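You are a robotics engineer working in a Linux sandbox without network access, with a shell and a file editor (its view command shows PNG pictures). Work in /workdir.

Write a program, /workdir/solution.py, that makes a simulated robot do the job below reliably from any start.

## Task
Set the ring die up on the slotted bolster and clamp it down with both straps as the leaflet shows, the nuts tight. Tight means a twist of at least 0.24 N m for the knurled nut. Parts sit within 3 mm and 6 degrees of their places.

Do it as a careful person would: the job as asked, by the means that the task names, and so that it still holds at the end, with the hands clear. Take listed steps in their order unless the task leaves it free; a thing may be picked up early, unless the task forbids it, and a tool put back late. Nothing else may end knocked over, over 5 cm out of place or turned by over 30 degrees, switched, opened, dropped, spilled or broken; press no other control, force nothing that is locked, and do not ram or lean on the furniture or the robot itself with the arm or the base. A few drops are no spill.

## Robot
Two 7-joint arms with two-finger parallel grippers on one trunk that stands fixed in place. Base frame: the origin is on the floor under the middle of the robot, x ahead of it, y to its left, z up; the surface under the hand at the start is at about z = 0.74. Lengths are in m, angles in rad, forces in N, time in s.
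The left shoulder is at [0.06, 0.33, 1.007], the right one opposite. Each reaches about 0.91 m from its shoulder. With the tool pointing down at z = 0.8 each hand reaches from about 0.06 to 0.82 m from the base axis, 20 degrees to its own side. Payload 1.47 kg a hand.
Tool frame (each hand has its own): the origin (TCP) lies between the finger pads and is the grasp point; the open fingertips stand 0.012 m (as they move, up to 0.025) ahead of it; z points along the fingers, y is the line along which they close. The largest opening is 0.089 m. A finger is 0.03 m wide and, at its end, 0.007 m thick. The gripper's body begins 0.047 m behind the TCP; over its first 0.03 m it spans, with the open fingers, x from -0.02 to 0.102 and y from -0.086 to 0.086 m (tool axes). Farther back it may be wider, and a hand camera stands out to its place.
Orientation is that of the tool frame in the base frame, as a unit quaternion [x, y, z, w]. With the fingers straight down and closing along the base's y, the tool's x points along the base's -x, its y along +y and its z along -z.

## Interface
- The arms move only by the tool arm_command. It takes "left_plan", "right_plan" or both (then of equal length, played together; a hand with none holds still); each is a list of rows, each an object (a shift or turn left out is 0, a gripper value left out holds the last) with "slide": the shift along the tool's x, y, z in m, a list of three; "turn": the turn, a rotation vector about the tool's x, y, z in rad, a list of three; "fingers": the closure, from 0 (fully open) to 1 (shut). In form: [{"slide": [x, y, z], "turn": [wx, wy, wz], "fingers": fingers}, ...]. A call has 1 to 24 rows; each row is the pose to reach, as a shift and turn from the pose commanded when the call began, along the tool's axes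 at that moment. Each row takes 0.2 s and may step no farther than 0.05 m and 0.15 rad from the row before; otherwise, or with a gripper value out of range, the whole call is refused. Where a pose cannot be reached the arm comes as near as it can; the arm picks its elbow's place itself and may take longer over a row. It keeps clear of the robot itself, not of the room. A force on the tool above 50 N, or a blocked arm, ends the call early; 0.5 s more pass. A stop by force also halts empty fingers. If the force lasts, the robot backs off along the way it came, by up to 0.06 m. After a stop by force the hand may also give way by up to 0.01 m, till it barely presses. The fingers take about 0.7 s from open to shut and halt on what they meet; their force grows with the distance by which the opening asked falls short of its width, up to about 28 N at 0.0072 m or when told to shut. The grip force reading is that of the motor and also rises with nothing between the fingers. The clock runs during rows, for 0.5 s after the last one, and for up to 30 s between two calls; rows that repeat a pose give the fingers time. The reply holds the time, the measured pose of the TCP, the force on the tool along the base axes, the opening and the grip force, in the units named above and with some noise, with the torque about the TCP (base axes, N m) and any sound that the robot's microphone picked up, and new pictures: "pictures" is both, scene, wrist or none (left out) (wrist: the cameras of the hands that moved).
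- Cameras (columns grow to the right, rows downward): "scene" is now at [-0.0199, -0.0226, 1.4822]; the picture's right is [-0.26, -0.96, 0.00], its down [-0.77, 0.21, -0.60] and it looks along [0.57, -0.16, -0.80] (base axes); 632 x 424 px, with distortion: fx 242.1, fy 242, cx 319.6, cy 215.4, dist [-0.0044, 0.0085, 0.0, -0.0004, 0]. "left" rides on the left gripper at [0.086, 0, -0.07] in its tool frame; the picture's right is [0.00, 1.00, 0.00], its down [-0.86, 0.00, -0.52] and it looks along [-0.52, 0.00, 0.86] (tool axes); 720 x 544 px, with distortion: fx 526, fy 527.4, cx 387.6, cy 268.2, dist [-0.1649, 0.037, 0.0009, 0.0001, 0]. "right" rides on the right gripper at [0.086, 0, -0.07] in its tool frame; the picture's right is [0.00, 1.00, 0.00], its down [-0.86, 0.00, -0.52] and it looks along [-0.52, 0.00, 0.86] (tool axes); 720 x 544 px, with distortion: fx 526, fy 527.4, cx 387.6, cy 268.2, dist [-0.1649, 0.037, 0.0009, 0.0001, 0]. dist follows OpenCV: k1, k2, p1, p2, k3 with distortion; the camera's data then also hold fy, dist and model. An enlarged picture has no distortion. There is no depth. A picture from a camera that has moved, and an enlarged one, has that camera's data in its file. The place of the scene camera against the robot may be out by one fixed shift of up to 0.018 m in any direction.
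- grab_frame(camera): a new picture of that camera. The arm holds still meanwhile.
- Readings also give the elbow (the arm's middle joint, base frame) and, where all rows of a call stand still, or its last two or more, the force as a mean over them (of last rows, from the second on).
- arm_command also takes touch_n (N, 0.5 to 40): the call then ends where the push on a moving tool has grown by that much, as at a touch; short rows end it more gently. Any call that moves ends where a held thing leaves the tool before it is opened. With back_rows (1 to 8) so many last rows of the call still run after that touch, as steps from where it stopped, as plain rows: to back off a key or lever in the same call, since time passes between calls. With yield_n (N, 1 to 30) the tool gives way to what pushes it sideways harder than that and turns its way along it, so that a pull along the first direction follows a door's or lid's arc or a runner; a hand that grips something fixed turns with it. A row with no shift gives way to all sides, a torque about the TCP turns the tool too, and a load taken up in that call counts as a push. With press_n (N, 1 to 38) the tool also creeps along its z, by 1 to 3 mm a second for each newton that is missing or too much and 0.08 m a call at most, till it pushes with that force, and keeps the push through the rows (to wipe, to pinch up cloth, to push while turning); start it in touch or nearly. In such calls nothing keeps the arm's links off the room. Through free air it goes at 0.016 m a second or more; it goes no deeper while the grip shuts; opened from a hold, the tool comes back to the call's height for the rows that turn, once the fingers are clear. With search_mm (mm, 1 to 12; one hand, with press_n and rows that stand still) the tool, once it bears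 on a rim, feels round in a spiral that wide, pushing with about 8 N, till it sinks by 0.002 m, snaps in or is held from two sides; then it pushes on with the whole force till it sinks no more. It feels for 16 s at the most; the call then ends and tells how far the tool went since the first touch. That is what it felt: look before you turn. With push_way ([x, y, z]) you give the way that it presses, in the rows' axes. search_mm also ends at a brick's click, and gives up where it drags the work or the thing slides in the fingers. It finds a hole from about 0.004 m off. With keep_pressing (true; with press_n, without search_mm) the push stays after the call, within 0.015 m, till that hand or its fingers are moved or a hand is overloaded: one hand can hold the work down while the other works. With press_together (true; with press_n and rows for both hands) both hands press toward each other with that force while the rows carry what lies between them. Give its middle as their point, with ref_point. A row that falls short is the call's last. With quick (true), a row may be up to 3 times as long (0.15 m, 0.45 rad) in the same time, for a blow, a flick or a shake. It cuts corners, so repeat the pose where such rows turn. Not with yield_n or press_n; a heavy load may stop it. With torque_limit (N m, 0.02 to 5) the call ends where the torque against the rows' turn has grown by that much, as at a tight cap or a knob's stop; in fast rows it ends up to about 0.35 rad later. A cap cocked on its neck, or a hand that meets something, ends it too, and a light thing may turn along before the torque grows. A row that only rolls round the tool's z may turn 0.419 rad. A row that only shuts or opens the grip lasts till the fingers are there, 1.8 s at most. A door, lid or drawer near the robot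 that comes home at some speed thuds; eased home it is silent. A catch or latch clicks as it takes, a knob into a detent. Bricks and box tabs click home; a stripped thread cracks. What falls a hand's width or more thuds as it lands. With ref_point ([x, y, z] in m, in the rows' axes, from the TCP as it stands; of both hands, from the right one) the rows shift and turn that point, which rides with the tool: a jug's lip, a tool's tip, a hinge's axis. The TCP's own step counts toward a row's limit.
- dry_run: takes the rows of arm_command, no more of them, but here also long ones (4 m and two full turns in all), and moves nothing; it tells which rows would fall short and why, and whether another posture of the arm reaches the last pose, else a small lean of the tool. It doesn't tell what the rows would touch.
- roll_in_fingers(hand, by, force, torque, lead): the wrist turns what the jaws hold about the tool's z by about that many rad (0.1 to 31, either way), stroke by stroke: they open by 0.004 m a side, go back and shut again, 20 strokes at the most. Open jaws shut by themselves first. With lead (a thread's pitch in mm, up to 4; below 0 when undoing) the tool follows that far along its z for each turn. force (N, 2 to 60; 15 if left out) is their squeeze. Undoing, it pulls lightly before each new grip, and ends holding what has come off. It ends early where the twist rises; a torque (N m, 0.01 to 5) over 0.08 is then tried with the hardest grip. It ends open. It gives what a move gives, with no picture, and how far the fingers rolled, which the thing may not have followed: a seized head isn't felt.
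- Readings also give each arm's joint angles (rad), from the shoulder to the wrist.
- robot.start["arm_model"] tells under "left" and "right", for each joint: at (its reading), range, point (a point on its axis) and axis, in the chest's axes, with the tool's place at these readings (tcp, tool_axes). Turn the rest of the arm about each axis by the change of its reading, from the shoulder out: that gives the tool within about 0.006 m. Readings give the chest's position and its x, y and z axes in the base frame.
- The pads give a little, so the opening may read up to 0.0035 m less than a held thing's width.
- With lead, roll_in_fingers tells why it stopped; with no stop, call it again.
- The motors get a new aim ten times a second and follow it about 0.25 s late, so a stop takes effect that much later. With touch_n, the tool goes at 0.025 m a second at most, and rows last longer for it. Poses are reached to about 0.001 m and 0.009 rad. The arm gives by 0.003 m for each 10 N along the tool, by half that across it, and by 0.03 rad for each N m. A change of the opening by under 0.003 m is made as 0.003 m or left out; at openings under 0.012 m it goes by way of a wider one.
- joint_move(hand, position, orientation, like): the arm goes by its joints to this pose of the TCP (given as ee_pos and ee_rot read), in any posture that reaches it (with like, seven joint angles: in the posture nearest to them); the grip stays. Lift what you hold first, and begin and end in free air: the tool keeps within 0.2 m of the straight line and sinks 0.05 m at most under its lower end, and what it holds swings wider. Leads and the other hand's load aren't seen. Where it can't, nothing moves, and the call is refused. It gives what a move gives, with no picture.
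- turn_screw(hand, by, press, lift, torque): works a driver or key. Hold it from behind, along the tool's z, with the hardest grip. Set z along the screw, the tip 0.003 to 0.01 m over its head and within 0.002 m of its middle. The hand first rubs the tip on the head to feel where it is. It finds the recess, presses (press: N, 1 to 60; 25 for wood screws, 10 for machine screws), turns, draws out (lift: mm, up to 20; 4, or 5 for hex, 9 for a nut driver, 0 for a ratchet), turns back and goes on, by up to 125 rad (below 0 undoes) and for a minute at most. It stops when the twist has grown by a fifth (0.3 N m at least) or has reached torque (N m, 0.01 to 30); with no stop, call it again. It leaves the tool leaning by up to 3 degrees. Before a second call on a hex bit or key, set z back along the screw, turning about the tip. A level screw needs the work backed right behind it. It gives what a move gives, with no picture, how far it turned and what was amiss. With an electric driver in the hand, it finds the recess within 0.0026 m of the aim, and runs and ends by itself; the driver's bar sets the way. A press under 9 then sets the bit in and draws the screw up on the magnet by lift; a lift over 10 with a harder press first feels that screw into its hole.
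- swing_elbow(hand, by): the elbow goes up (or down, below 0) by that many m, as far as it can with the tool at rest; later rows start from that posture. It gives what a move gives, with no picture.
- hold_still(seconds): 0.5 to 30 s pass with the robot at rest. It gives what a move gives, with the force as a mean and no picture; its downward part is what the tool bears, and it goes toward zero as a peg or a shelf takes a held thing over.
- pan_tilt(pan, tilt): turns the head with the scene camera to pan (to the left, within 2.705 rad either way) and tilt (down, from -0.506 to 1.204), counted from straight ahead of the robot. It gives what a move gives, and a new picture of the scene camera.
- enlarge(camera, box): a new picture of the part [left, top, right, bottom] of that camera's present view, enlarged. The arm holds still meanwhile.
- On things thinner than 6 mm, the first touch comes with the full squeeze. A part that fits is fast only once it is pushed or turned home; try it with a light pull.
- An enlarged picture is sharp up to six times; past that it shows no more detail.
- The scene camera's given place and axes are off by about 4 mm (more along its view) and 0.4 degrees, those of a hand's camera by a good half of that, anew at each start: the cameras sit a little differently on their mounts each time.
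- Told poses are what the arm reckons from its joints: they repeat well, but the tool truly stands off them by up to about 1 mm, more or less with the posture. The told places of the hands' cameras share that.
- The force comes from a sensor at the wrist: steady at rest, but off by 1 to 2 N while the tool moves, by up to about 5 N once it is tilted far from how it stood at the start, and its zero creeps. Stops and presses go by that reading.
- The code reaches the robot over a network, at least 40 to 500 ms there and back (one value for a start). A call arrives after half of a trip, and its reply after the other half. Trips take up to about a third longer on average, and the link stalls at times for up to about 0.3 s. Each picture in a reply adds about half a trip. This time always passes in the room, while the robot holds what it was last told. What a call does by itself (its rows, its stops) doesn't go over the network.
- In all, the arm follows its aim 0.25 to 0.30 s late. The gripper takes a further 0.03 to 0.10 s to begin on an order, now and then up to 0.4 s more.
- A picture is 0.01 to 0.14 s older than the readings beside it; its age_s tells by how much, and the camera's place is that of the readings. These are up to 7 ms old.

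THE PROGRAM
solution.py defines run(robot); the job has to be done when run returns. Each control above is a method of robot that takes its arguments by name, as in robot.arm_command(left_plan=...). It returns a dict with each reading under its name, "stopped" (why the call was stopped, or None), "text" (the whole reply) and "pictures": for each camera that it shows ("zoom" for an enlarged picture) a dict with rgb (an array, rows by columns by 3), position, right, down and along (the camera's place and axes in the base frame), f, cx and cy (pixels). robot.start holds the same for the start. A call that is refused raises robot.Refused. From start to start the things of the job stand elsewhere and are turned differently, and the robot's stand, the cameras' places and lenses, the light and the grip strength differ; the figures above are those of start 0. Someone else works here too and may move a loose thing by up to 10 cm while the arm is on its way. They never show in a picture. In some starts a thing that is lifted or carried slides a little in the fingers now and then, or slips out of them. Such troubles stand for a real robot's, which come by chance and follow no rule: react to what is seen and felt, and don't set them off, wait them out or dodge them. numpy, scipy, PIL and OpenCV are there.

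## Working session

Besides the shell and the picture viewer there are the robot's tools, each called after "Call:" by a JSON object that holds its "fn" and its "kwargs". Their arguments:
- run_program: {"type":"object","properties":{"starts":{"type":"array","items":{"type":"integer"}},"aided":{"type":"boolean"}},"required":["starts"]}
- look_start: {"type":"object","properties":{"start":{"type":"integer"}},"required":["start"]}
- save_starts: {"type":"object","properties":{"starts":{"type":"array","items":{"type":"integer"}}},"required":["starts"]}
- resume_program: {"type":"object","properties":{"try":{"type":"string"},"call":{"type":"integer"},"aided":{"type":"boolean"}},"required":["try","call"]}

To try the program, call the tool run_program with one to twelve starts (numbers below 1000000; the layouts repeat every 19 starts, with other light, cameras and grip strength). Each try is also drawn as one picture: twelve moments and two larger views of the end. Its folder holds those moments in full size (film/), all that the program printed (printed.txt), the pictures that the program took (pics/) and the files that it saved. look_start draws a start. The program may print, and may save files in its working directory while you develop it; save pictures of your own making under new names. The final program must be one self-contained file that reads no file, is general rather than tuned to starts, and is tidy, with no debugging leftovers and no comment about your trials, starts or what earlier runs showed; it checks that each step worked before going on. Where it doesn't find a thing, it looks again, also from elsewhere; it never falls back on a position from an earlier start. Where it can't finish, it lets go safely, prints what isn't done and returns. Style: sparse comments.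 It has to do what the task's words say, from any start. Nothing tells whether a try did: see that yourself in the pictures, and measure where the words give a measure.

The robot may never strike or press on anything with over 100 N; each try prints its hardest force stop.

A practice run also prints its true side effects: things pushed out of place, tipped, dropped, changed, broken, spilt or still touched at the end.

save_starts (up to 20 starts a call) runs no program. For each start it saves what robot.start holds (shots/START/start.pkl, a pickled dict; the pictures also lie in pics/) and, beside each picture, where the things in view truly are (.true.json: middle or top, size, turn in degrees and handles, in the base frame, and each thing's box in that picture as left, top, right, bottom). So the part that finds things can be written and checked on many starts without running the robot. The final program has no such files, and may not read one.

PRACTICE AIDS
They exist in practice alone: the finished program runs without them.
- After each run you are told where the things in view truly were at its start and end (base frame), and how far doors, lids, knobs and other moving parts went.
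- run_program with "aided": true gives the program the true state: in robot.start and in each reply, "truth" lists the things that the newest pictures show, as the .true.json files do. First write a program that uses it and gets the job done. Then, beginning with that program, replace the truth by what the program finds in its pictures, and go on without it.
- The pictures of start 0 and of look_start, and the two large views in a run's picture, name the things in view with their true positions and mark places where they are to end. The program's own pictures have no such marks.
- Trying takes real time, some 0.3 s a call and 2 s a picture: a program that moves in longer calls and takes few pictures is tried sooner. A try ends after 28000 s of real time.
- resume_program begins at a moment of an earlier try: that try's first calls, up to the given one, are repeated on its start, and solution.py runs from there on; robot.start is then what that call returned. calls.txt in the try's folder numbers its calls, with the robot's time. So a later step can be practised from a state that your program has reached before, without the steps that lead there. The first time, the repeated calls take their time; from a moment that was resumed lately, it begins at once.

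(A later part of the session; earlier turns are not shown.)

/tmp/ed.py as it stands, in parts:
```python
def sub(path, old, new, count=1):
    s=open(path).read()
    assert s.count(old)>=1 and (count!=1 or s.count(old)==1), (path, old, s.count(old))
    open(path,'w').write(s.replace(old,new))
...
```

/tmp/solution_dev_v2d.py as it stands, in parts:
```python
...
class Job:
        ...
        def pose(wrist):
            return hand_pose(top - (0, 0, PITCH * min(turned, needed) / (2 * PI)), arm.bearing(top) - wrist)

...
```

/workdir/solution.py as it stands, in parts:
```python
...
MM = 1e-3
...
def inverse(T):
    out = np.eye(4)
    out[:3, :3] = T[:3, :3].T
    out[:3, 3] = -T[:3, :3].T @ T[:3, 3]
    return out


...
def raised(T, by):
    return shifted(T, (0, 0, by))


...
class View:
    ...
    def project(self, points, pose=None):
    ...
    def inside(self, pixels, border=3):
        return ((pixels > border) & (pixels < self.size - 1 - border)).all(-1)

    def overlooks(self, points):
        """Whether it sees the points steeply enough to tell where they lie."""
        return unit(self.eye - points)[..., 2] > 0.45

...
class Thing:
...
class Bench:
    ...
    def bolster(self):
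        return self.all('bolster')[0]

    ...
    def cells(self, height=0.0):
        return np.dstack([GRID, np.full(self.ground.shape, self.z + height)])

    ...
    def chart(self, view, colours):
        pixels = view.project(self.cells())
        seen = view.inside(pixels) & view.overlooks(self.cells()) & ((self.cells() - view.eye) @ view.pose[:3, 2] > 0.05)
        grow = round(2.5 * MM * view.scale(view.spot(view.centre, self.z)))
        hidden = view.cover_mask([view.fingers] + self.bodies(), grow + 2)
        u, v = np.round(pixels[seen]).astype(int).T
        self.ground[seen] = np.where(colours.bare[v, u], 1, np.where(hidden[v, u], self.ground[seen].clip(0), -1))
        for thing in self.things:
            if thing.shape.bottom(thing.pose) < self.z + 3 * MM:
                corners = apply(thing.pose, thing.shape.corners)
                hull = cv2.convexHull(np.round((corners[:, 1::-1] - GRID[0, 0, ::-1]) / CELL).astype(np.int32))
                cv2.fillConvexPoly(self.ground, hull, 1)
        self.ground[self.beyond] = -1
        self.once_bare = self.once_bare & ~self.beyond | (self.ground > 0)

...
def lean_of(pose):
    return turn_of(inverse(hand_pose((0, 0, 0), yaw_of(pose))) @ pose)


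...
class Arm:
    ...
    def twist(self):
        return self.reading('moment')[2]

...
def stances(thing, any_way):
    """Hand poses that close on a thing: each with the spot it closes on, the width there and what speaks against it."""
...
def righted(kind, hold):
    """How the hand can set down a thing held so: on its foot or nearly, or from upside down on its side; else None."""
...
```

```bash
cd /workdir; sed -n 1,330p src/e_job.py
```

```text
# ---------------------------------------------------------------- grasps

# in mm: the fingertips' height over a thing's foot
TIPS = {'bolt': 45, 'holder': 4, 'die': 20, 'heel': 7, 'strap': 2.5, 'washer': 1.7, 'nut': 4}
LEANS = [(0, 0, 0), (0, 0.2, 0), (0, -0.2, 0), (0, 0.35, 0), (0, -0.35, 0), (0.12, 0, 0), (-0.12, 0, 0)]
TIPS_BACK = 0.42  # the tilt from which all but a bolt tip back onto their feet

Grasp = namedtuple('Grasp', 'merit room pose spot width gap')


def pinches(thing, any_way):
    """Where the fingers can close on a thing: frames in it whose y runs across, each with the corners so spanned."""
    kind, blocks, oblong_kind = thing.kind, thing.shape.blocks, SYMMETRY[thing.kind] == PI
    period = (PI / 2 if oblong_kind else PI / 12) if any_way else SYMMETRY[kind] or PI / 12
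    first = 0 if thing.upright or oblong_kind else np.arctan2(thing.pose[2, 1], thing.pose[2, 0])
    height = TIPS[kind] * MM if thing.upright or kind == 'bolt' else HEIGHT[kind] / 2
    found = [(level((0, 0, height), first + turn), blocks[-1][0]) for turn in np.arange(0, 6.2, period)]
    if not thing.upright:
        middle = level((0, 0, HEIGHT[kind] / 2), first)
        found += [(middle @ frame(turn=(turn, 0, 0)), thing.shape.corners) for turn in (PI / 2, -PI / 2)]
        if kind == 'bolt':
            found += [(level((0, 0, 4.5 * MM), turn), blocks[0][0]) for turn in np.arange(4) * PI / 2]
    return found


def stances(thing, any_way):
    """Hand poses that close on a thing: each with the spot it closes on, the width there and what speaks against it."""
    sinks, leans = (0,), LEANS if any_way else LEANS[:1]
    if not thing.upright:
        sinks, leans = (6 * MM, 2 * MM), LEANS[:5] + [(0, -0.56, 0)]
    if any_way and (thing.upright or SYMMETRY[thing.kind] == PI):  # straight sides may be held by their tops
        sinks += (-0.3 * HEIGHT[thing.kind],)
    floor = thing.shape.bottom(thing.pose)
    for spot, corners in pinches(thing, any_way):
        size, spot = np.ptp(apply(inverse(spot), corners), axis=0), thing.pose @ spot
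        width, along = size[1], 0 if abs(spot[2, 0]) < abs(spot[2, 2]) else 2
        if abs(spot[2, 1]) > 0.25:
            continue
        farthest = max(0.012, 0.25 * size[along])
        for offset, sink, lean in product(farthest * np.array([0, 0.5, -0.5, 1, -1] if any_way else [0]), sinks, leans):
            tips = hand_pose(spot[:3, 3] + offset * spot[:3, along], np.arctan2(-spot[0, 1], spot[1, 1]))
            tips = tips @ frame((0.007 * np.sign(lean[1]) * thing.upright, 0, 0), lean) @ frame((0, 0, sink))
            dip = 0.0155 * abs(np.sin(lean[1])) + (width / 2 + 0.012) * abs(lean[0])
            pose = raised(tips, max(floor + 1.7 * MM + dip - tips[2, 3], 0)) @ frame((0, 0, -tip_depth(width)))
            cost = 0.04 * abs(offset) + 6 * MM * (abs(lean[1]) + 4 * abs(lean[0])) + 0.02 * abs(spot[2, 1])
            if abs((inverse(pose) @ spot)[0, 3]) < farthest + 1.5 * MM:
                yield pose, spot, width, cost - 0.3 * sink


def righted(kind, hold):
    """How the hand can set down a thing held so: on its foot or nearly, or from upside down on its side; else None."""
    x, y, z = hold[:3, 2]
    lean = np.arctan2(x, -z)
    tilt = PI / 2 if lean > 2.2 else np.clip(lean - 0.6, 0, TIPS_BACK * (kind != 'bolt'))
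    if abs(y) < 0.3 and -0.6 < lean - tilt < 1.13:
        return resting(kind, -tilt * hold[1, :3])


def choose_grasp(arm, thing, bench, any_way=False, without=None):
    """The best way to take a thing: as its step needs it or, for moving it about, in any way."""
    cloud, clutter = (points[np.linalg.norm(points[:, :2] - thing.middle[:2], axis=1) < 0.2]
                      for points in (bench.cloud(thing, without), bench.clutter()))
    best = Grasp(-1, -1, None, None, 0, 0)
    for pose, spot, width, cost in sorted(stances(thing, any_way), key=lambda stance: stance[3]):
        hold = inverse(pose) @ thing.pose
        rest = None if thing.upright else righted(thing.kind, hold)
        cost += 0.3 * MM * abs(arm.wrist(pose) - arm.wrist(arm.aim)) + 3 * MM * bench.failures(pose)
        if 7 * MM + 0.03 * (rest is not None) - cost < best.merit or not arm.works_at(pose):
            continue
        for gap in np.minimum(width + np.array([12, 8, 5]) * MM, OPEN):
            boxes, slack = hand_boxes(gap), (gap - width) / 2
            room, free = clearance(pose, boxes, cloud), clearance(pose, boxes, clutter)
            merit = min(room, slack) + 0.1 * min(room, 0.01) + 0.5 * min(max(free, -3 * MM) - slack, 0) - cost
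            if rest is not None and min(room, free) > 2 * MM:
                down = rest @ inverse(hold)
                merit += 0.03 + min(lowest(down, boxes), 0) / 2 - 0.012 * abs(lean_of(down)[1])
            if merit > best.merit:
                best = Grasp(merit, min(room, slack), pose, spot, width, gap)
    return best


def closed_on(tool, grasp, thing):
    """The thing's pose in the tool frame, once the fingers have squared and centred it."""
    spot = inverse(tool) @ grasp.spot
    squared = frame(spot[:3, 3] * (1, 0, 1), np.cross(spot[:3, 1], (0, -1, 0))) @ frame(turn=turn_of(spot))
    return squared @ inverse(grasp.spot) @ thing.pose


def free_spot(arm, bench):
    """The tool pose that sets the held thing on bare bench: righted, or else so that the next grasp can right it."""
    kind, thing, boxes = arm.thing.kind, arm.thing, hand_boxes(arm.gap + 0.01)
    if (rest := righted(kind, arm.hold)) is None:
        rest = resting(kind, turn_of(thing.pose))
    stands = rest[2, 2] > 0.9
    hand = rest @ inverse(arm.hold)
    hands = [raised(hand, max(-lowest(hand, boxes), 0))]
    if not stands:
        nexts = [pose for pose, *_ in stances(Thing(kind, rest), True) if righted(kind, inverse(pose) @ rest) is not None]
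        hands += sorted(nexts, key=lambda pose: lean_of(pose)[1])[:1]
    cloud = np.vstack([bench.cloud(thing), bench.clutter()[::3]])
    room = bench.room(thing)[::6, ::6].ravel()
    places = GRID[::6, ::6].reshape(-1, 2)
    need = np.linalg.norm(apply(rest, thing.shape.corners)[:, :2], axis=1).max() + (0.035 if stands else 0.05)
    cost = np.linalg.norm(places - arm.tool[:2, 3], axis=1) - 10 * np.minimum(room, need)
    for shoulder in (arm.shoulder, SHOULDERS['right']):
        cost += abs(np.linalg.norm(places - shoulder[:2], axis=1) - 0.47) > 0.19
    least, best = np.inf, None
    for index, yaw in product(np.argsort(cost)[:600:2], np.arange(24) * PI / 12):
        if cost[index] > least - 0.04:
            break
        poses = [level((*places[index], bench.z), yaw) @ hand for hand in hands]
        tight = [max(0.012 - clearance(pose, boxes, cloud), 0) if arm.works_at(pose) else 1 for pose in poses]
        total = cost[index] + 0.02 * abs(arm.wrist(poses[0]) - arm.wrist(arm.aim)) + 50 * tight[0] + 20 * sum(tight[1:])
        total += 0.3 * bench.failures(poses[0], 3)
        if total < least:
            least, best = total, poses[0]
    return best


# ---------------------------------------------------------------- the job

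# what goes where on the bolster, in the leaflet's order: kind, x and the foot's height (mm)
STEPS = [('bolt', SLOT, FLOOR), ('bolt', -SLOT, FLOOR), ('holder', 0, TOP), ('die', 0, TOP),
         ('heel', POCKET, TOP - 3), ('heel', -POCKET, TOP - 3), ('strap', SLOT, 46), ('strap', -SLOT, 46),
         ('washer', SLOT, 58), ('washer', -SLOT, 58), ('nut', SLOT, 66), ('nut', -SLOT, 66)]
# in mm over its seat: where a thing meets the rim of its place, and where it may stop (the nut on its thread)
ENTRY = {'bolt': 20, 'holder': 12, 'die': 18, 'heel': 3, 'strap': 34, 'washer': 22, 'nut': 14}
SHORT = {'bolt': 1.5, 'holder': 2, 'die': 1.5, 'heel': 1.5, 'strap': 3, 'washer': 3.5, 'nut': 10.5}
PITCH, THREAD, BOLT_PLAY = 1.5 * MM, 9 * MM, 0.7 * MM
SNUG, TIGHT, FIRM = 0.18, 0.28, 0.36  # twists on a nut: as it bears, the least that will do, and the aim
SWING = 2.4  # how far the wrist turns to either side
STATIONS = [hand_pose((0.52, y, HIGH), side * PI / 2) for y, side in ((-0.42, 1), (-0.12, 1), (-0.02, -1), (-0.25, -1))]
MORE_STATIONS = [hand_pose((x, y, 1.04), heading) for x, y, heading in (
    (0.42, -0.4, -PI / 2), (0.55, -0.45, 0), (0.55, -0.2, 0), (0.5, 0, 0), (0.42, 0.12, PI / 2), (0.38, -0.15, PI / 2))]


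class Job:
    def __init__(self, robot):
        self.right, self.left = Arm(robot, 'right'), Arm(robot, 'left')
        self.bench = Bench()
        self.done = {}  # the steps that are done, each with its thing

    # ------------------------------------------------------------ moving and looking

    def travel(self, arm, goal, gap=None):
        """Up, across and down to the goal, clear of all that stands on the bench."""
        bench = self.bench
        arm.unwind()
        cloud, boxes = np.vstack([bench.cloud(arm.thing), bench.clutter()[::3]]), arm.boxes(gap)
        floor = bench.z + HEIGHT['bolt'] * ('bolt' in bench.missing())
        way, height = [arm.aim, goal], min(arm.aim[2, 3] + 0.03, goal[2, 3])
        if max(abs(lean_of(pose)[1]) for pose in way) > FAR_LEAN and abs(arm.wrist(goal) - arm.wrist(arm.aim)) > 0.3:
            way[1:1] = [hand_pose(pose[:3, 3], yaw_of(pose)) for pose in way]
        for pose in way[:1] + [pose for a, b in zip(way, way[1:]) for pose in arm.route(a, b, 0.012)]:
            height += lift_needed(raised(pose, height - pose[2, 3]), boxes, cloud, floor, 12 * MM)
        way[-1] = raised(goal, lift_needed(goal, boxes, cloud, bench.z, 10 * MM))
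        way = [raised(pose, max(height - pose[2, 3], 0)) for pose in way] + way[-1:]
        arm.go(*(arm.within(pose) for pose in way), gap=gap)

    def hover(self, arm, pose, rise, back, gap=None):
        """Go to where the camera sees the spot of that tool pose almost straight on."""
        above = pose @ frame((0, 0, -rise))
        aside = above @ frame((-back, 0, 0))
        self.travel(arm, aside if arm.reaches(aside) else above, gap)

    def look(self, arm, wanted=None):
        view = arm.look()
        if arm.thing is not None:
            arm.thing.pose = arm.tool @ arm.hold
        self.bench.review(view, arm.thing, wanted)
        return view

    def look_from(self, poses, wanted=None):
        for pose in poses:
            if self.right.reaches(self.right.within(pose)) and not self.bench.failures(pose):
                with self.bench.trying(pose):
                    self.travel(self.right, pose, OPEN)
                yield self.look(self.right, wanted)

    def round_about(self, place, rise):
        """Poses from which the right hand's camera sees a place from four sides."""
        heading = yaw_of(self.right.aim)
        return [hand_pose(place + (0, 0, rise), heading + turn) @ frame((rise / 2 - 0.05, 0, 0))
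                for turn in (0, PI / 2, -PI / 2, PI)]

    def find(self, kind):
        """Look round till all things of a kind are known: first where one was lost, then all over the bench."""
        bench, views = self.bench, []
        if kind not in bench.missing():
            return
        places = [np.append(thing.middle[:2], bench.z) for thing in bench.lost if thing.kind == kind]
        for view in self.look_from((self.round_about(places[-1], 0.2) if places else []) + STATIONS + MORE_STATIONS):
            views.append(view)
            if kind in bench.missing() and len(views) > 1:
                bench.track_down(kind, views)
            if kind not in bench.missing():
                return
        bench.adopt(bench.doubtful, 0.35)

    def survey(self):
        views = []
        for pose in STATIONS + MORE_STATIONS:
            self.travel(self.right, pose, OPEN)
            views.append(self.right.look())
            if len(views) >= len(STATIONS):
                self.bench = Bench()
                self.bench.take_in(views)
                if self.bench.all('bolster'):
                    return views
        raise Trouble('the bolster was not found')

    def gauge(self, overviews):
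        """Find the camera's seat on the right hand by sight and the bolster's height by touch, and map the bench."""
        arm, bolster = self.right, self.bench.bolster
        views = [view for view in overviews if view.shows(apply(bolster.pose, bolster.shape.corners)).mean() > 0.5]
        for turn in (0, PI, PI / 2, -PI / 2):
            pose = hand_pose(apply(bolster.pose, (0, 0, 0.14)), yaw_of(bolster.pose) + turn) @ frame((-0.02, 0, 0))
            if arm.reaches(pose) and sum(view not in overviews for view in views) < 2:
                self.travel(arm, pose)
                views.append(arm.look())
        _, bolster.pose, support = calibrate(views, bolster.pose, 0.01, 0.01)
        if support < 0.5:
            raise Trouble('the bolster was not made out')
        gap = 0.02
        spot = hand_pose(apply(bolster.pose, (0, -0.035, TOP * MM + tip_depth(gap))), yaw_of(arm.aim))
        self.travel(arm, raised(spot, 0.03), gap)
        arm.go(raised(spot, 0.015))
        if not arm.feel(raised(spot, -0.018), 3, 0.004):
            raise Trouble('the bolster was not felt')
        log('felt', (arm.tool - spot)[2, 3] * 1e3)  #dev
        bolster.pose[2, 3] = arm.tool[2, 3] - tip_depth(arm.gap) - TOP * MM
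        arm.go(raised(spot, 0.04))
        mount, bolster.pose, support = calibrate(views, bolster.pose, 0.01, 0.2 * MM)
        log('cal', bolster.pose[:3, 3] * 1e3, support, mount[:3, 3] * 1e3, turn_of(mount) * 1e3)  #dev
        if support < 0.5:
            raise Trouble('the bolster is not as high as it was felt')
        arm.mount, arm.gauged = mount, True
        for view in overviews:
            view.pose = view.told @ mount
        self.bench = Bench(bolster)
        self.bench.take_in(overviews)

    def gauge_left(self):
        arm, bolster = self.left, self.bench.bolster
        place = bolster.pose[:3, 3] + (0, 0, 0.17)
        self.travel(arm, hand_pose(place - 0.08 * unit(place - arm.shoulder) * (1, 1, 0), PI / 2))
        mount, _, support = calibrate([arm.look()], bolster.pose, 0.3 * MM, 0.3 * MM)
        log('cal left', support, mount[:3, 3] * 1e3, turn_of(mount) * 1e3)  #dev
        if support > 0.4:
            arm.mount, arm.gauged = mount, True

    # ------------------------------------------------------------ taking things

    def pick(self, arm, thing, any_way=False):
        """Look at a thing from close by till the best grasp stays the same, and take it so."""
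        last = None
        for turn in range(4):
            grasp = choose_grasp(arm, thing, self.bench, any_way)
            if grasp.room < 0:
                raise Trouble(f'there is no room for the fingers at the {thing.kind}')
            with self.bench.trying(grasp.pose):
                if turn == 3 or (turn and alike(grasp.pose, last)):
                    return self.seize(arm, thing, grasp)
                self.hover(arm, grasp.pose, 0.07, 0.035, grasp.gap)
            self.look(arm, thing)
            if thing not in self.bench.things or not (any_way or thing.upright):
                raise Trouble(f'the {thing.kind} does not lie as it did')
            last = grasp.pose

    def seize(self, arm, thing, grasp):
        self.travel(arm, grasp.pose @ frame((0, 0, -0.065)), grasp.gap)
        if arm.feel(grasp.pose, 6, 0.02) and np.linalg.norm((arm.tool - grasp.pose)[:3, 3]) > 2 * MM:
            raise Trouble(f'the fingers met something at the {thing.kind}')
        arm.grip(0)
        log('grip', thing.kind, 'room', grasp.room * 1e3, 'gap', arm.gap * 1e3, 'lean', lean_of(grasp.pose) * 10, arm.wrist(grasp.pose))  #dev
        if not -5 * MM < arm.gap - grasp.width < 2.5 * MM:
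            raise Trouble(f'the {thing.kind} is not between the fingers')
        arm.thing, arm.hold, arm.width = thing, closed_on(arm.tool, grasp, thing), arm.gap
        thing.score = 1.0

    def in_hand(self, arm, view, hold, allowed):
        """How the picture shows the held thing in the tool frame, which must be near the given hold."""
        kind = arm.thing.kind
        spread = (3 * MM, 0.5 * MM, 0, 0, 0, 0.1 if kind == 'bolt' else 0.002)
        seen, support, _ = fit([view], arm.thing.shape, arm.tool @ hold, spread, 2 * MM, axes=arm.tool)
        seen = inverse(arm.tool) @ seen
        log(' in hand', (seen - hold)[:2, 3] * 1e3, turn_of(seen @ inverse(hold))[2] * 1e3, support, arm.gap * 1e3)  #dev
        if not arm.holds() or support < 0.4 or np.linalg.norm((seen - hold)[:3, 3]) > allowed:
            raise Trouble(f'the {kind} is not held as it should be')
        if kind == 'bolt':
            arm.hold[:3, :3] = seen[:3, :3]
        return seen

    def release(self, arm):
        thing, arm.thing = arm.thing, None
        thing.pose, thing.views = arm.tool @ arm.hold, []
        arm.play([arm.tool], min(arm.gap + 0.01, OPEN))
        arm.go(arm.aim @ frame((0, 0, -0.07)))
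        return thing

    def put_down(self, arm):
        bench, thing = self.bench, arm.thing
        for turn in range(4):
            goal = free_spot(arm, bench)
            with bench.trying(goal):
                self.hover(arm, goal, 0.07, 0.035)
                self.look(arm)
                bare = bench.ground_at(apply(goal @ arm.hold, thing.shape.corners)).min() > 0
                if turn == 3 or (bare and clearance(goal, arm.boxes(arm.gap + 0.01), bench.cloud(thing)) > 5 * MM):
                    self.travel(arm, raised(goal, 0.04))
                    break
        arm.feel(raised(goal, -8 * MM), 4, 0.01)
        log('put down', (arm.tool - goal)[:3, 3] * 1e3, 'lean', lean_of(goal) * 10, arm.wrist(goal))  #dev
        if not arm.holds():
            raise Trouble(f'the {thing.kind} has slipped out')
        self.release(arm)
        thing.pose = bench.settled(thing.kind, thing.pose, 0.03, TIPS_BACK + 0.1)
        self.look(arm, thing)

    def relay(self, thing):
        """Move a thing to a free spot with whichever hand takes it best; False where neither can."""
        ways = [(choose_grasp(arm, thing, self.bench, True), arm) for arm in (self.right, self.left)]
        grasp, arm = max(ways, key=lambda way: way[0].merit - 1.5 * MM * (way[1] is self.left))
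        log('relay', thing.kind, arm.hand, grasp.room * 1e3)  #dev
        if grasp.room < 1 * MM:
            return False
        if arm is self.left:
            self.travel(self.right, PARKED['right'])
```

```bash
cd /workdir; sed -n 330,630p src/e_job.py; cat build.sh
```

```text
            self.travel(self.right, PARKED['right'])
            if not arm.gauged:
                self.gauge_left()
        self.pick(arm, thing, True)
        self.put_down(arm)
        if arm is self.left:
            self.travel(arm, PARKED['left'])
        return True

    def fetch(self, kind):
        """Take a loose thing of that kind in the right hand, moving it or its neighbours first where need be."""
        bench, arm = self.bench, self.right
        for turn in range(6):
            things = [thing for thing in bench.all(kind) if thing.loose]
            if not things:
                raise GraveTrouble(f'no {kind} was found')
            thing = max(things, key=lambda thing: 1 if bench.astray(thing) else choose_grasp(arm, thing, bench).merit)
            if not bench.astray(thing) and choose_grasp(arm, thing, bench).room > 2 * MM:
                return self.pick(arm, thing)
            if not (self.relay(thing) or any(self.relay(other) for other in self.in_the_way(thing))):
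                next(self.look_from(self.round_about(thing.middle, 0.12)[turn % 4:], thing), None)
            self.find(kind)
        raise GraveTrouble(f'the {kind} cannot be taken')

    def in_the_way(self, thing):
        """The loose things that hem that one in, first those whose going helps most."""
        def ease(without):
            return max(choose_grasp(arm, thing, self.bench, True, without).merit for arm in (self.right, self.left))

        now = ease(None)
        gains = {other: ease(other) - now + MM * (apart(other.pose, thing.pose) < 0.055) for other in self.bench.things
                 if other.loose and other is not thing and apart(other.pose, thing.pose) < 0.12}
        return [other for other in sorted(gains, key=gains.get, reverse=True) if gains[other] > 0.5 * MM]

    # ------------------------------------------------------------ setting things in

    def seat(self, step):
        kind, x, z = step
        return self.bench.bolster.pose @ frame(np.array([x, LINE, z]) * MM)

    def goal(self, arm, seat):
        """The tool pose that puts the held thing on that seat, with the least turn of the wrist."""
        period = SYMMETRY[arm.thing.kind]
        turns = np.arange(0, 2 * PI - 0.01, period) if period else yaw_of(arm.hold) + np.arange(4) * PI / 2
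        poses = [seat @ level((0, 0, 0), turn) @ inverse(arm.hold) for turn in turns]
        boards = self.bench.cloud(*self.bench.things)
        return min(poses, key=lambda pose: abs(arm.wrist(pose) - arm.wrist(arm.aim)) + 10 * (not arm.reaches(pose))
                   + 3 * (abs(arm.wrist(pose)) > 2.3) + 5 * (clearance(pose, arm.boxes(), boards) < 0.02))

    def locate(self, view, step):
        """The seat's pose as this picture has it: on the bolster, or on the part that guides the thing."""
        bench, bolster = self.bench, self.bench.bolster
        spread = (2 * MM, 2 * MM, 0.3 * MM, 0, 0, 0.005)
        seen, support, _ = fit([view], bolster.shape, bolster.pose, spread, 2 * MM, bench.bodies(bolster))
        if support < 0.5:
            self.right.gauged = bool(self.done)
            raise Trouble('the bolster is not where it was')
        bolster.pose = sighted(view, seen, 'bolster', bench.z)
        seat = self.seat(step)
        for guide in [guide for guide in bench.all(GUIDE.get(step[0])) if apart(guide.pose, seat) < 0.01]:
            seen, support, _ = fit([view], guide.shape, guide.pose, spread, 2 * MM, bench.bodies(guide))
            seen = sighted(view, seen, guide.kind, guide.pose[2, 3])
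            log(' guide', apply(inverse(bolster.pose), seen[:3, 3]) * 1e3, support)  #dev
            if support > 0.45 and apart(seen, seat) < 2.5 * MM:
                guide.pose[:2, 3] = seat[:2, 3] = seen[:2, 3]
        return seat

    def insert(self, arm, step):
        """Carry the held thing to its place, a bolt to the mouth of its slot, and let it down there."""
        kind, _, z = step
        entry = ENTRY[kind] * MM
        to_mouth = frame((0, (MOUTH - LINE) * MM * (kind == 'bolt'), 0))
        seen = self.in_hand(arm, arm.look(), arm.hold, 2.5 * MM)
        self.hover(arm, self.goal(arm, self.seat(step) @ to_mouth), max(entry + 0.03, 0.095 - z * MM), 0.045)
        view = self.look(arm)
        self.in_hand(arm, view, seen, 1.2 * MM)
        seat = self.locate(view, step)
        goal = self.goal(arm, seat @ to_mouth)
        arm.go(raised(goal, arm.aim[2, 3] - goal[2, 3]), raised(goal, entry + 5 * MM))
        self.lower(arm, goal, kind)
        return seat

    def lower(self, arm, goal, kind):
        """Down to the goal; where the thing lands on the rim, try the likeliest spot that is still untried."""
        entry, allowed = ENTRY[kind] * MM, SHORT[kind] * MM
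        spots = np.mgrid[-24:25, -24:25].reshape(2, -1).T * 0.1 * MM
        odds = np.exp(-0.5 * (np.linalg.norm(spots, axis=1) / (0.8 * MM)) ** 2)
        aim, lag, first = goal, np.zeros(2), []
        for _ in range(4 if kind == 'die' else 10):
            if kind != 'die' or self.wring(arm, raised(aim, entry)):
                arm.feel(raised(aim, -3 * MM), 4.5, 0.008, first)
            if allowed < (arm.tool - goal)[2, 3] < entry - 5 * MM:
                log(' rub', (arm.tool - goal)[:3, 3] * 1e3, arm.reading('force'))  #dev
                arm.feel(raised(aim, -3 * MM), 9, 0.008)
            *tried, rest = (arm.tool - goal)[:3, 3]
            log(' down', (arm.tool - goal)[:3, 3] * 1e3, (aim - goal)[:2, 3] * 1e3, arm.reading('force'), arm.gap * 1e3)  #dev
            if rest < allowed and arm.holds():
                return
            if not arm.holds() or rest < entry - 5 * MM:
                break
            odds *= 1 - 0.9 * np.exp(-(np.linalg.norm(spots - tried, axis=1) / (0.45 * MM)) ** 4)
            lag += 0.5 * ((arm.tool - aim)[:2, 3] - lag)
            aim = shifted(goal, (*spots[odds.argmax()] - lag, 0))
            if kind == 'die':
                arm.go(raised(arm.tool, 6 * MM), raised(aim, entry + 4 * MM))
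            else:
                first = [raised(arm.aim, 3 * MM)] + [raised(aim, rest + up * MM) for up in (4, 4, 2.5, 1, 0, -1, -2, -3)]
        raise Trouble(f'the {kind} did not go in')

    def wring(self, arm, rim):
        """Set the die lightly on its bore and twist it to and fro till it sinks; a harder push would cant it."""
        arm.play([raised(rim, up * MM) for up in (2, 1, 0, -1, -2, -2.6, -2.6)])
        for turn, push in ((0.4, 3.5), (-0.4, 4), (0.4, 4.5), (-0.4, 5), (0.4, 5)):
            log(' wring', (arm.tool - rim)[:3, 3] * 1e3, arm.reading('force'))  #dev
            if not 0.9 * MM < (rim - arm.tool)[2, 3] < 3.2 * MM:
                break
            end = raised(rim, -push * MM) @ level((0, 0, 0), turn)
            arm.play(arm.route(arm.aim, end, 0.03) + [end])
        return (rim - arm.tool)[2, 3] > 3.2 * MM

    def slide(self, arm, seat):
        """Draw the held bolt along its slot to the end."""
        along = seat[:3, 1]
        for _ in range(4):
            rest = (seat - arm.tool @ arm.hold)[:3, 3] @ along
            if rest < 0.8 * MM:
                break
            arm.go(shifted(raised(arm.tool, 0.4 * MM), -MM * along))
            arm.feel(shifted(arm.aim, (rest + 4 * MM) * along), 6, 0.015)
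            log(' slid', (inverse(seat) @ arm.tool @ arm.hold)[:3, 3] * 1e3, arm.reading('force'))  #dev

    def regrip(self, arm, centre, wrist):
        """Let go of the nut, turn the hand round its centre to that wrist angle and grip again; gives the idle twist."""
        start, gap = arm.wrist(arm.tool), arm.width + 0.012
        arm.grip(gap)
        arm.roll(hand_pose(centre, arm.bearing(centre) - start), wrist - start, 0.4, gap)
        idle = arm.twist
        arm.grip(0)
        if not arm.holds():
            raise Trouble('the nut is not between the fingers')
        return idle

    def run_down(self, arm, seat):
        """Spin the nut down its thread, stroke by stroke round the bolt's axis, till it bears on the washer."""
        top = shifted(arm.tool, (*(seat - arm.tool @ arm.hold)[:2, 3], 0))[:3, 3]
        needed = 2 * PI * np.clip((arm.tool @ arm.hold - seat)[2, 3] + BOLT_PLAY, 0, THREAD) / PITCH
        turned, slowly, start = 0.0, False, arm.wrist(arm.tool)
        for stroke in range(18):
            centre = top - (0, 0, PITCH * min(turned, needed) / (2 * PI))
            slowly |= turned > needed - 3.2
            if stroke:
                self.regrip(arm, centre, start := -SWING)
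            pose = hand_pose(centre, arm.bearing(centre) - start)
            if slowly:
                arm.roll(pose, SWING - start, 0.12, 0, torque_limit=SNUG)
            else:
                arm.roll(raised(pose, -BOLT_PLAY), min(SWING - start, needed - 3 - turned), 0.4, 0, torque_limit=SNUG)
            turned += arm.wrist(arm.tool) - start
            log(' stroke', turned, needed, slowly, arm.stopped_by('torque'), arm.reading('force'), arm.gap * 1e3)  #dev
            if slowly and arm.stopped_by('torque'):
                return
            slowly |= arm.stopped_by('torque') and stroke > 0
        raise Trouble('the nut did not reach the washer')

    def tighten(self, arm, seat):
        """Turn the nut on in short steps and read the twist after each; a stop by torque would turn it back a little."""
        centre = np.append(apply(seat, (0, 1.5 * MM, 0))[:2], arm.tool[2, 3])
        # Gripped along the slot and eased, the nut draws the bolt back to the slot's end.
        self.regrip(arm, centre, wrap(arm.bearing(centre) - yaw_of(seat), PI) + 0.4)
        for turn in (-0.8, 0.8):
            arm.roll(arm.aim, turn, 0.12, 0)
        idle, twists = self.regrip(arm, centre, 0.4), [0, 0]
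        seen = []  #dev
        while twists[-2] < FIRM and arm.wrist(arm.aim) < SWING and arm.roll(arm.aim, 0.1, 0.12, 0):
            twists = sorted(twists + [arm.twist - idle])
            seen.append('%.2f' % (arm.twist - idle))  #dev
        log(' twist', twists[-2], 'grip', arm.reading('finger_force'), ' '.join(seen))  #dev
        if twists[-2] < TIGHT:
            raise Trouble('the nut did not come tight')

    def sits(self, views, thing, seat):
        """Whether the pictures show the thing on its seat; it takes two to tell its height and tilt."""
        free = len(views) > 1
        spread = (3 * MM, 3 * MM, 3 * MM * free, 0.02 * free, 0.02 * free, 0.1 * bool(SYMMETRY[thing.kind]))
        seen, support, _ = fit(views, thing.shape, seat, spread, 3 * MM, self.bench.bodies(thing))
        off = inverse(seat) @ seen
        log(' sits', thing.kind, off[:3, 3] * 1e3, np.degrees(turn_of(off)), support)  #dev
        return support > 0.45 and np.linalg.norm(off[:3, 3]) < (2.9 if free else 2.3) * MM and angle(off) < 0.09

    def begun(self, step):
        """A bolt that is in its slot already, or a nut that is on its thread."""
        for thing in self.bench.all(step[0]):
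            x, y, z = (inverse(self.seat(step)) @ thing.pose)[:3, 3] / MM
            if thing.kind in ('bolt', 'nut') and thing.loose and thing.upright and \
                    abs(x) < 4 and -60 < y < 4 and -5 < z < 12:
                return thing

    def set_up(self, step):
        arm, kind = self.right, step[0]
        if not arm.gauged:
            self.gauge(self.survey())
        self.find(kind)
        if thing := self.begun(step):
            self.pick(arm, thing)
            seat = self.seat(step)
        else:
            self.fetch(kind)
            seat = self.insert(arm, step)
        if kind == 'bolt':
            self.slide(arm, seat)
        if kind == 'nut':
            self.run_down(arm, seat)
            self.tighten(arm, self.seat(step))
        thing, seat = self.release(arm), self.seat(step)
        thing.seated = True
        views = [self.look(arm)]
        more = self.look_from(self.round_about(seat[:3, 3], 0.12)[1:])
        while not self.sits(views, thing, seat):
            if (view := next(more, None)) is None:
                self.bench.forget(thing)
                raise Trouble(f'the {kind} does not sit right')
            views.append(view)
        thing.pose, self.done[step] = seat, thing

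    # ------------------------------------------------------------ the whole

    def recover(self):
        """Get both hands empty and clear after a step that went wrong."""
        for arm in (self.left, self.right):
            for _ in range(2):
                if arm.holds() and not arm.feel(raised(arm.aim, 0.045), 15, 0.025):
                    with suppress(Trouble):
                        self.put_down(arm)
            if arm.holds():
                arm.feel(raised(arm.aim, self.bench.z - arm.aim[2, 3]), 4, 0.02)
            if arm.thing is not None or arm.tool[2, 3] < self.bench.z + 0.2:
                if arm.thing is not None:
                    thing, arm.thing = arm.thing, None
                    pose = arm.tool @ arm.hold
                    way = (thing.pose - pose)[:3, 3]
                    thing.pose = shifted(pose, unit(way) * min(np.linalg.norm(way), 0.05))
                    self.bench.forget(thing)
                arm.play([arm.tool], min(arm.gap + 0.012, OPEN) if arm.pinches() else None)
                arm.play(arm.route(arm.aim, arm.within(arm.aim @ frame((0, 0, -0.07)))))
            if arm.stuck:
                arm.get_clear(self.bench.z)
            if arm is self.left and apart(arm.tool, PARKED['left']) > 0.02:
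                self.travel(arm, PARKED['left'])

    def persist(self, action, *details):
        tries = 0
        while True:
            try:
                if tries:
                    self.recover()
                return action(*details)
            except Trouble as trouble:
                log('TROUBLE', trouble)  #dev
                if (tries := tries + trouble.weight) >= 12:
                    raise

    def inspect(self):
        """Look the finished set-up over, and strike what has shifted from the steps that are done."""
        views = list(self.look_from(self.round_about(self.bench.bolster.pose[:3, 3], 0.2)[:3]))
        for step, thing in list(self.done.items()):
            if thing.kind in ('die', 'strap', 'nut') and not self.sits(views, thing, self.seat(step)):
                del self.done[step]

    def work(self):
        self.left.jump(PARKED['left'])
        self.right.jump(STATIONS[0])
        self.finish()  #dev
    def finish(self):  #dev
        for step in STEPS:
            if step in self.done: continue  #dev
            checkpoint(self, STEPS.index(step))  #dev
            self.persist(self.set_up, step)
        self.persist(self.inspect)
        log('DONE' if len(self.done) == 12 else 'DONE BUT SHIFTED')  #dev

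    def leave(self):
        self.recover()
        self.travel(self.right, PARKED['right'])


def run(robot):
    job = Job(robot)
    for action in (job.work, lambda: job.persist(job.leave)):
        try:
            action()
        except Trouble as trouble:
            print(f'Stopped: {trouble}.')
    undone = [f'{"right" if x > 0 else "left"} {kind}' if x else kind
              for kind, x, z in STEPS if (kind, x, z) not in job.done]
    print('Not done: ' + ', '.join(undone) + '.' if undone else 'The die is set up and clamped.')
#!/bin/bash
# build.sh [final] | build.sh resume RUN CALL [experiment.py]
cd /workdir
if [ "$1" = final ]; then cat src/[a-y]*.py | grep -v '#dev$' > solution.py
else
  cat src/*.py > solution.py
  if [ "$1" = resume ]; then echo "_RESUME = '/workdir/runs/$2/state_$3.pkl'" >> solution.py; [ -n "$4" ] && cat $4 >> solution.py; fi
  if [ "$1" = exp ]; then cat $2 >> solution.py; fi
fi
python3 -m py_compile solution.py && wc -l solution.py
```

```bash
cd /workdir; cp -r src src_v2e; cat /tmp/ed.py; cat > /tmp/e1.py <<'EOF'
exec(open('/tmp/ed.py').read())
sub(C, """        pixels = view.project(self.cells())
        seen = view.inside(pixels) & view.overlooks(self.cells()) & ((self.cells() - view.eye) @ view.pose[:3, 2] > 0.05)
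""", """        cells = self.cells()
        pixels = view.project(cells)
        seen = view.inside(pixels) & view.overlooks(cells) & ((cells - view.eye) @ view.pose[:3, 2] > 0.05)
""")
sub(E, """        nexts = [pose for pose, *_ in stances(Thing(kind, rest), True) if righted(kind, inverse(pose) @ rest) is not None]
        hands += sorted(nexts, key=lambda pose: lean_of(pose)[1])[:1]
""", """        later = [pose for pose, *_ in stances(Thing(kind, rest), True)
                 if righted(kind, inverse(pose) @ rest) is not None]
        hands += sorted(later, key=lambda pose: lean_of(pose)[1])[:1]
""")
sub(E, """                first = [raised(arm.aim, 3 * MM)] + [raised(aim, rest + up * MM) for up in (4, 4, 2.5, 1, 0, -1, -2, -3)]
""", """                first = [raised(arm.aim, 3 * MM)]
                first += [raised(aim, rest + up * MM) for up in (4, 4, 2.5, 1, 0, -1, -2, -3)]
""")
sub(E, '''"""Let go of the nut, turn the hand round its centre to that wrist angle and grip again; gives the idle twist."""''',
 '''"""Let go of the nut, turn the hand round it to that wrist angle and grip again; gives the idle twist."""''')
sub(E, '''"""Turn the nut on in short steps and read the twist after each; a stop by torque would turn it back a little."""''',
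 '''"""Turn the nut on in short steps, reading the twist after each: a stop by torque would ease it again."""''')
sub(E, """        kind, x, z = step
        return self.bench.bolster.pose""", """        _, x, z = step
        return self.bench.bolster.pose""")
EOF
python3 /tmp/e1.py; ./build.sh final; awk 'length>120 {print FILENAME": "FNR": "length}' solution.py; grep -n "log(\|checkpoint\|#dev" solution.py; ls runs | tail -5; ls runs/031_start120 | head; ls runs/031_start120/pics | head -5
```

```text
def sub(path, old, new, count=1):
    s=open(path).read()
    assert s.count(old)>=1 and (count!=1 or s.count(old)==1), (path, old, s.count(old))
    open(path,'w').write(s.replace(old,new))
def between(path, start, end, new):
    s=open(path).read(); a=s.index(start); b=s.index(end,a)
    open(path,'w').write(s[:a]+new+s[b:])
A,B,C,D,E=('/workdir/src/'+f for f in ('a_geom.py','b_cam.py','c_bench.py','d_arm.py','e_job.py'))
1697 solution.py
292:        self.image = np.log(rgb + 12)
035_start217
035_start218
035_start223
036_start202
037_start209
calls.txt
film
film.png
log.txt
pics
printed.txt
solution.py
state_106.pkl
state_132.pkl
state_168.pkl
000_left.json
000_left.png
000_right.json
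000_right.png
000_scene.json
```

```bash
cd /workdir; cat pp.py; cat src/z_dev.py
```

```text
"""pp.py RUN out cols scale [crop x0,y0,x1,y1] p1 p2 ... : montage of the p-th pictures of a run"""
import sys, glob, os
from PIL import Image, ImageDraw
run, out, cols, scale = sys.argv[1], sys.argv[2], int(sys.argv[3]), float(sys.argv[4])
rest = sys.argv[5:]
crop = None
if ',' in rest[0]: crop = tuple(map(int, rest[0].split(','))); rest = rest[1:]
files = [f for f in sorted(glob.glob(f'runs/{run}/pics/*.png'), key=lambda f: int(os.path.basename(f).split('_')[0])) if not os.path.basename(f).startswith('000')]
ims = []
for p in rest:
    im = Image.open(files[int(p) - 1 if int(p) > 0 else int(p)]).convert('RGB')
    if crop: im = im.crop(crop)
    im = im.resize((int(im.width * scale), int(im.height * scale)), Image.LANCZOS)
    ImageDraw.Draw(im).text((4, 4), f'p{p}', fill=(255, 0, 0))
    ims.append(im)
w, h = ims[0].size
M = Image.new('RGB', (w * cols, h * ((len(ims) + cols - 1) // cols)))
for i, im in enumerate(ims): M.paste(im, (i % cols * w, i // cols * h))
M.save(out)


import json, pickle, io, sys, time as _time, traceback as _tb
np.set_printoptions(suppress=True, linewidth=200)
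_calls = [0, 0]
_log = []
_RESUME = None
def log(*items):
    out = ' '.join(str(np.round(np.asarray(i, float), 1)) if isinstance(i, (np.ndarray, list)) else '%.2f' % i if isinstance(i, (float, np.floating)) else str(i) for i in items)
    _log.append(f'{_calls[0]} p{_calls[1]} {out}')
    try:
        open('log.txt', 'w').write('\n'.join(_log) + '\n')
    except OSError:
        pass
    if out.startswith(('DONE',)):
        print(_log[-1][:110])
_trace = []
_armed, _job, _dropped, _DROP, _SEED, _rng = [False], [None], set(), {}, 0, None
_insert = Job.insert
def _hooked(self, arm, step):
    _job[0] = self
    _armed[0] = step not in _dropped and _rng.random() < _DROP.get(step[0], 0)
    _dropped.add(step)
    try:
        return _insert(self, arm, step)
    finally:
        _armed[0] = False
Job.insert = _hooked
class _Robot:
    def __init__(self, robot):
        self._r, self.start, self.Refused = robot, robot.start, robot.Refused
    def __getattr__(self, name):
        f = getattr(self._r, name)
        def g(*a, **k):
            _calls[0] += 1
            drop = _armed[0] and name == 'arm_command' and 'pictures' not in k
            if drop:
                _armed[0] = False
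                rows = k['right_plan']
                at = int(_rng.integers(2, len(rows)))
                rows[at]['fingers'] = max(0, 1 - (_job[0].right.gap + 0.012) / OPEN)
                k['right_plan'] = rows[:at + 2]
                log('DROP', _job[0].right.thing.kind, at, len(rows))
            r = f(*a, **k)
            if drop:
                r['stopped'] = 'the held thing left the tool'
            if r.get('pictures') and 'truth' in r:
                open('truth.txt', 'a').write(json.dumps([_calls[1] + 1, [[t['name'], t['centre'], t['yaw'], t['tilt']] for t in r['truth'] if 'centre' in t and 'yaw' in t and 'tilt' in t]]) + '\n')
            _calls[1] += len(r.get('pictures') or {})
            h = k.get('hand') or ('left' if 'left_plan' in k else 'right')
            if h + '_ee_pos' in r:
                opts = {n: v for n, v in k.items() if not n.endswith('plan') and n not in ('position', 'orientation', 'like', 'hand')}
                _trace.append(f"{_calls[0]} p{_calls[1]} t={r['time']:.0f} {name} {h} {opts} pos={np.round(np.array(r[h + '_ee_pos']) * 1e3, 1)} rot={np.round(r[h + '_ee_rot'], 3)} F={r[h + '_force']} M={r[h + '_moment']} q={np.round(r[h + '_joint angles'], 2)} gap={r[h + '_finger_gap'] * 1e3:.1f} grip={r[h + '_finger_force']} {r['stopped'] or ''} {[(n, r[n]) for n in r if 'sound' in n or 'heard' in n]}")
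                open('trace.txt', 'w').write('\n'.join(_trace) + '\n')
            return r
        return g
class _P(pickle.Pickler):
    def persistent_id(self, o):
        if isinstance(o, _Robot): return ('robot',)
        if isinstance(o, type) and globals().get(o.__name__) is o and o.__module__ == __name__: return ('class', o.__name__)
        if isinstance(o, Shape):
            for k, s in SHAPES.items():
                if s is o: return ('shape', k)
        if isinstance(o, dict) and 'pictures' in o and 'text' in o: return ('reply',)
def _load(path, robot):
    class U(pickle.Unpickler):
        def persistent_load(self, pid):
            return robot if pid[0] == 'robot' else robot.start if pid[0] == 'reply' else globals()[pid[1]] if pid[0] == 'class' else SHAPES[pid[1]]
    return U(open(path, 'rb')).load()
def checkpoint(job, tag):
    import gzip
    b = io.BytesIO(); _P(b).dump((job, tag, list(_calls)))
    open(f'state_{_calls[0]}.pkl', 'wb').write(b.getvalue())
_run = run
def run(robot):
    t = _time.time()
    r = _Robot(robot)
    globals()['_rng'] = np.random.default_rng([_SEED, int(abs(sum(robot.start['right_ee_pos'])) * 1e4)])
    try:
        if _RESUME:
            job, tag, calls = _load(_RESUME, r)
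            _calls[:] = calls
            _experiment(job, tag) if '_experiment' in globals() else job.finish()
        else:
            _run(r)
    except Exception:
        log('CRASH', _tb.format_exc())
        print(_tb.format_exc()[-400:])
    log('real time', _time.time() - t, 'cpu', _time.process_time())
```

```bash
cd /workdir; grep -n "die" runs/031_start120/log.txt | head -40; echo; grep -n "die" runs/035_start210/log.txt | head
```

```text
40:108 p29 see die [0.5 0.3 0. ]  0.80
41:111 p29 grip die room 6.00 gap 30.10 lean [0. 0. 0.] -1.38
43:113 p30 DROP die 3 15
45:113 p30 lost die [ 586.5 -426.9  784.4]
46:117 p31 found die [ 648.6 -421.7  754. ] [ 0.  0. 10.] 0.60
47:119 p32 see die [ 0.7 -0.9  0. ]  0.83
48:122 p32 grip die room 6.00 gap 28.80 lean [0. 0. 0.] -0.82
55:132 p35  sits die [-0.5  1.3  0. ] [0. 0. 0.] 0.74
168:396 p90  sits die [ 1.6  1.2 -0.5] [ 2.5 -3.   0. ] 0.71

23:65 p19 see die [ 0.  -0.6  0. ]  0.81
24:68 p19 grip die room 6.00 gap 29.20 lean [0. 0. 0.] -1.13
32:79 p22  sits die [-0.5  0.3  0. ] [0. 0. 0.] 0.74
107:285 p57  sits die [ 0.9  1.9 -0.5] [ 2.7 -3.1  0. ] 0.68
```

```bash
cd /workdir; python3 pp.py 031_start120 dbg/die_a.png 2 1.0 29 32 30 33; python3 -c "
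import json
for l in open('runs/031_start120/truth.txt'):
    p,t=json.loads(l)
    if p in (29,31,32,35,90): print(p,[x for x in t if 'die' in x[0] and 'holder' not in x[0]])
"
```

```text
29 [['ring die', [0.585, -0.438, 0.754], 36.0, 0]]
31 [['ring die', [0.649, -0.422, 0.754], 172.0, 180]]
32 [['ring die', [0.649, -0.422, 0.754], 172.0, 180]]
35 [['ring die', [0.598, -0.21, 0.782], -167.0, 180]]
90 [['ring die', [0.598, -0.21, 0.782], -167.0, 180]]
```

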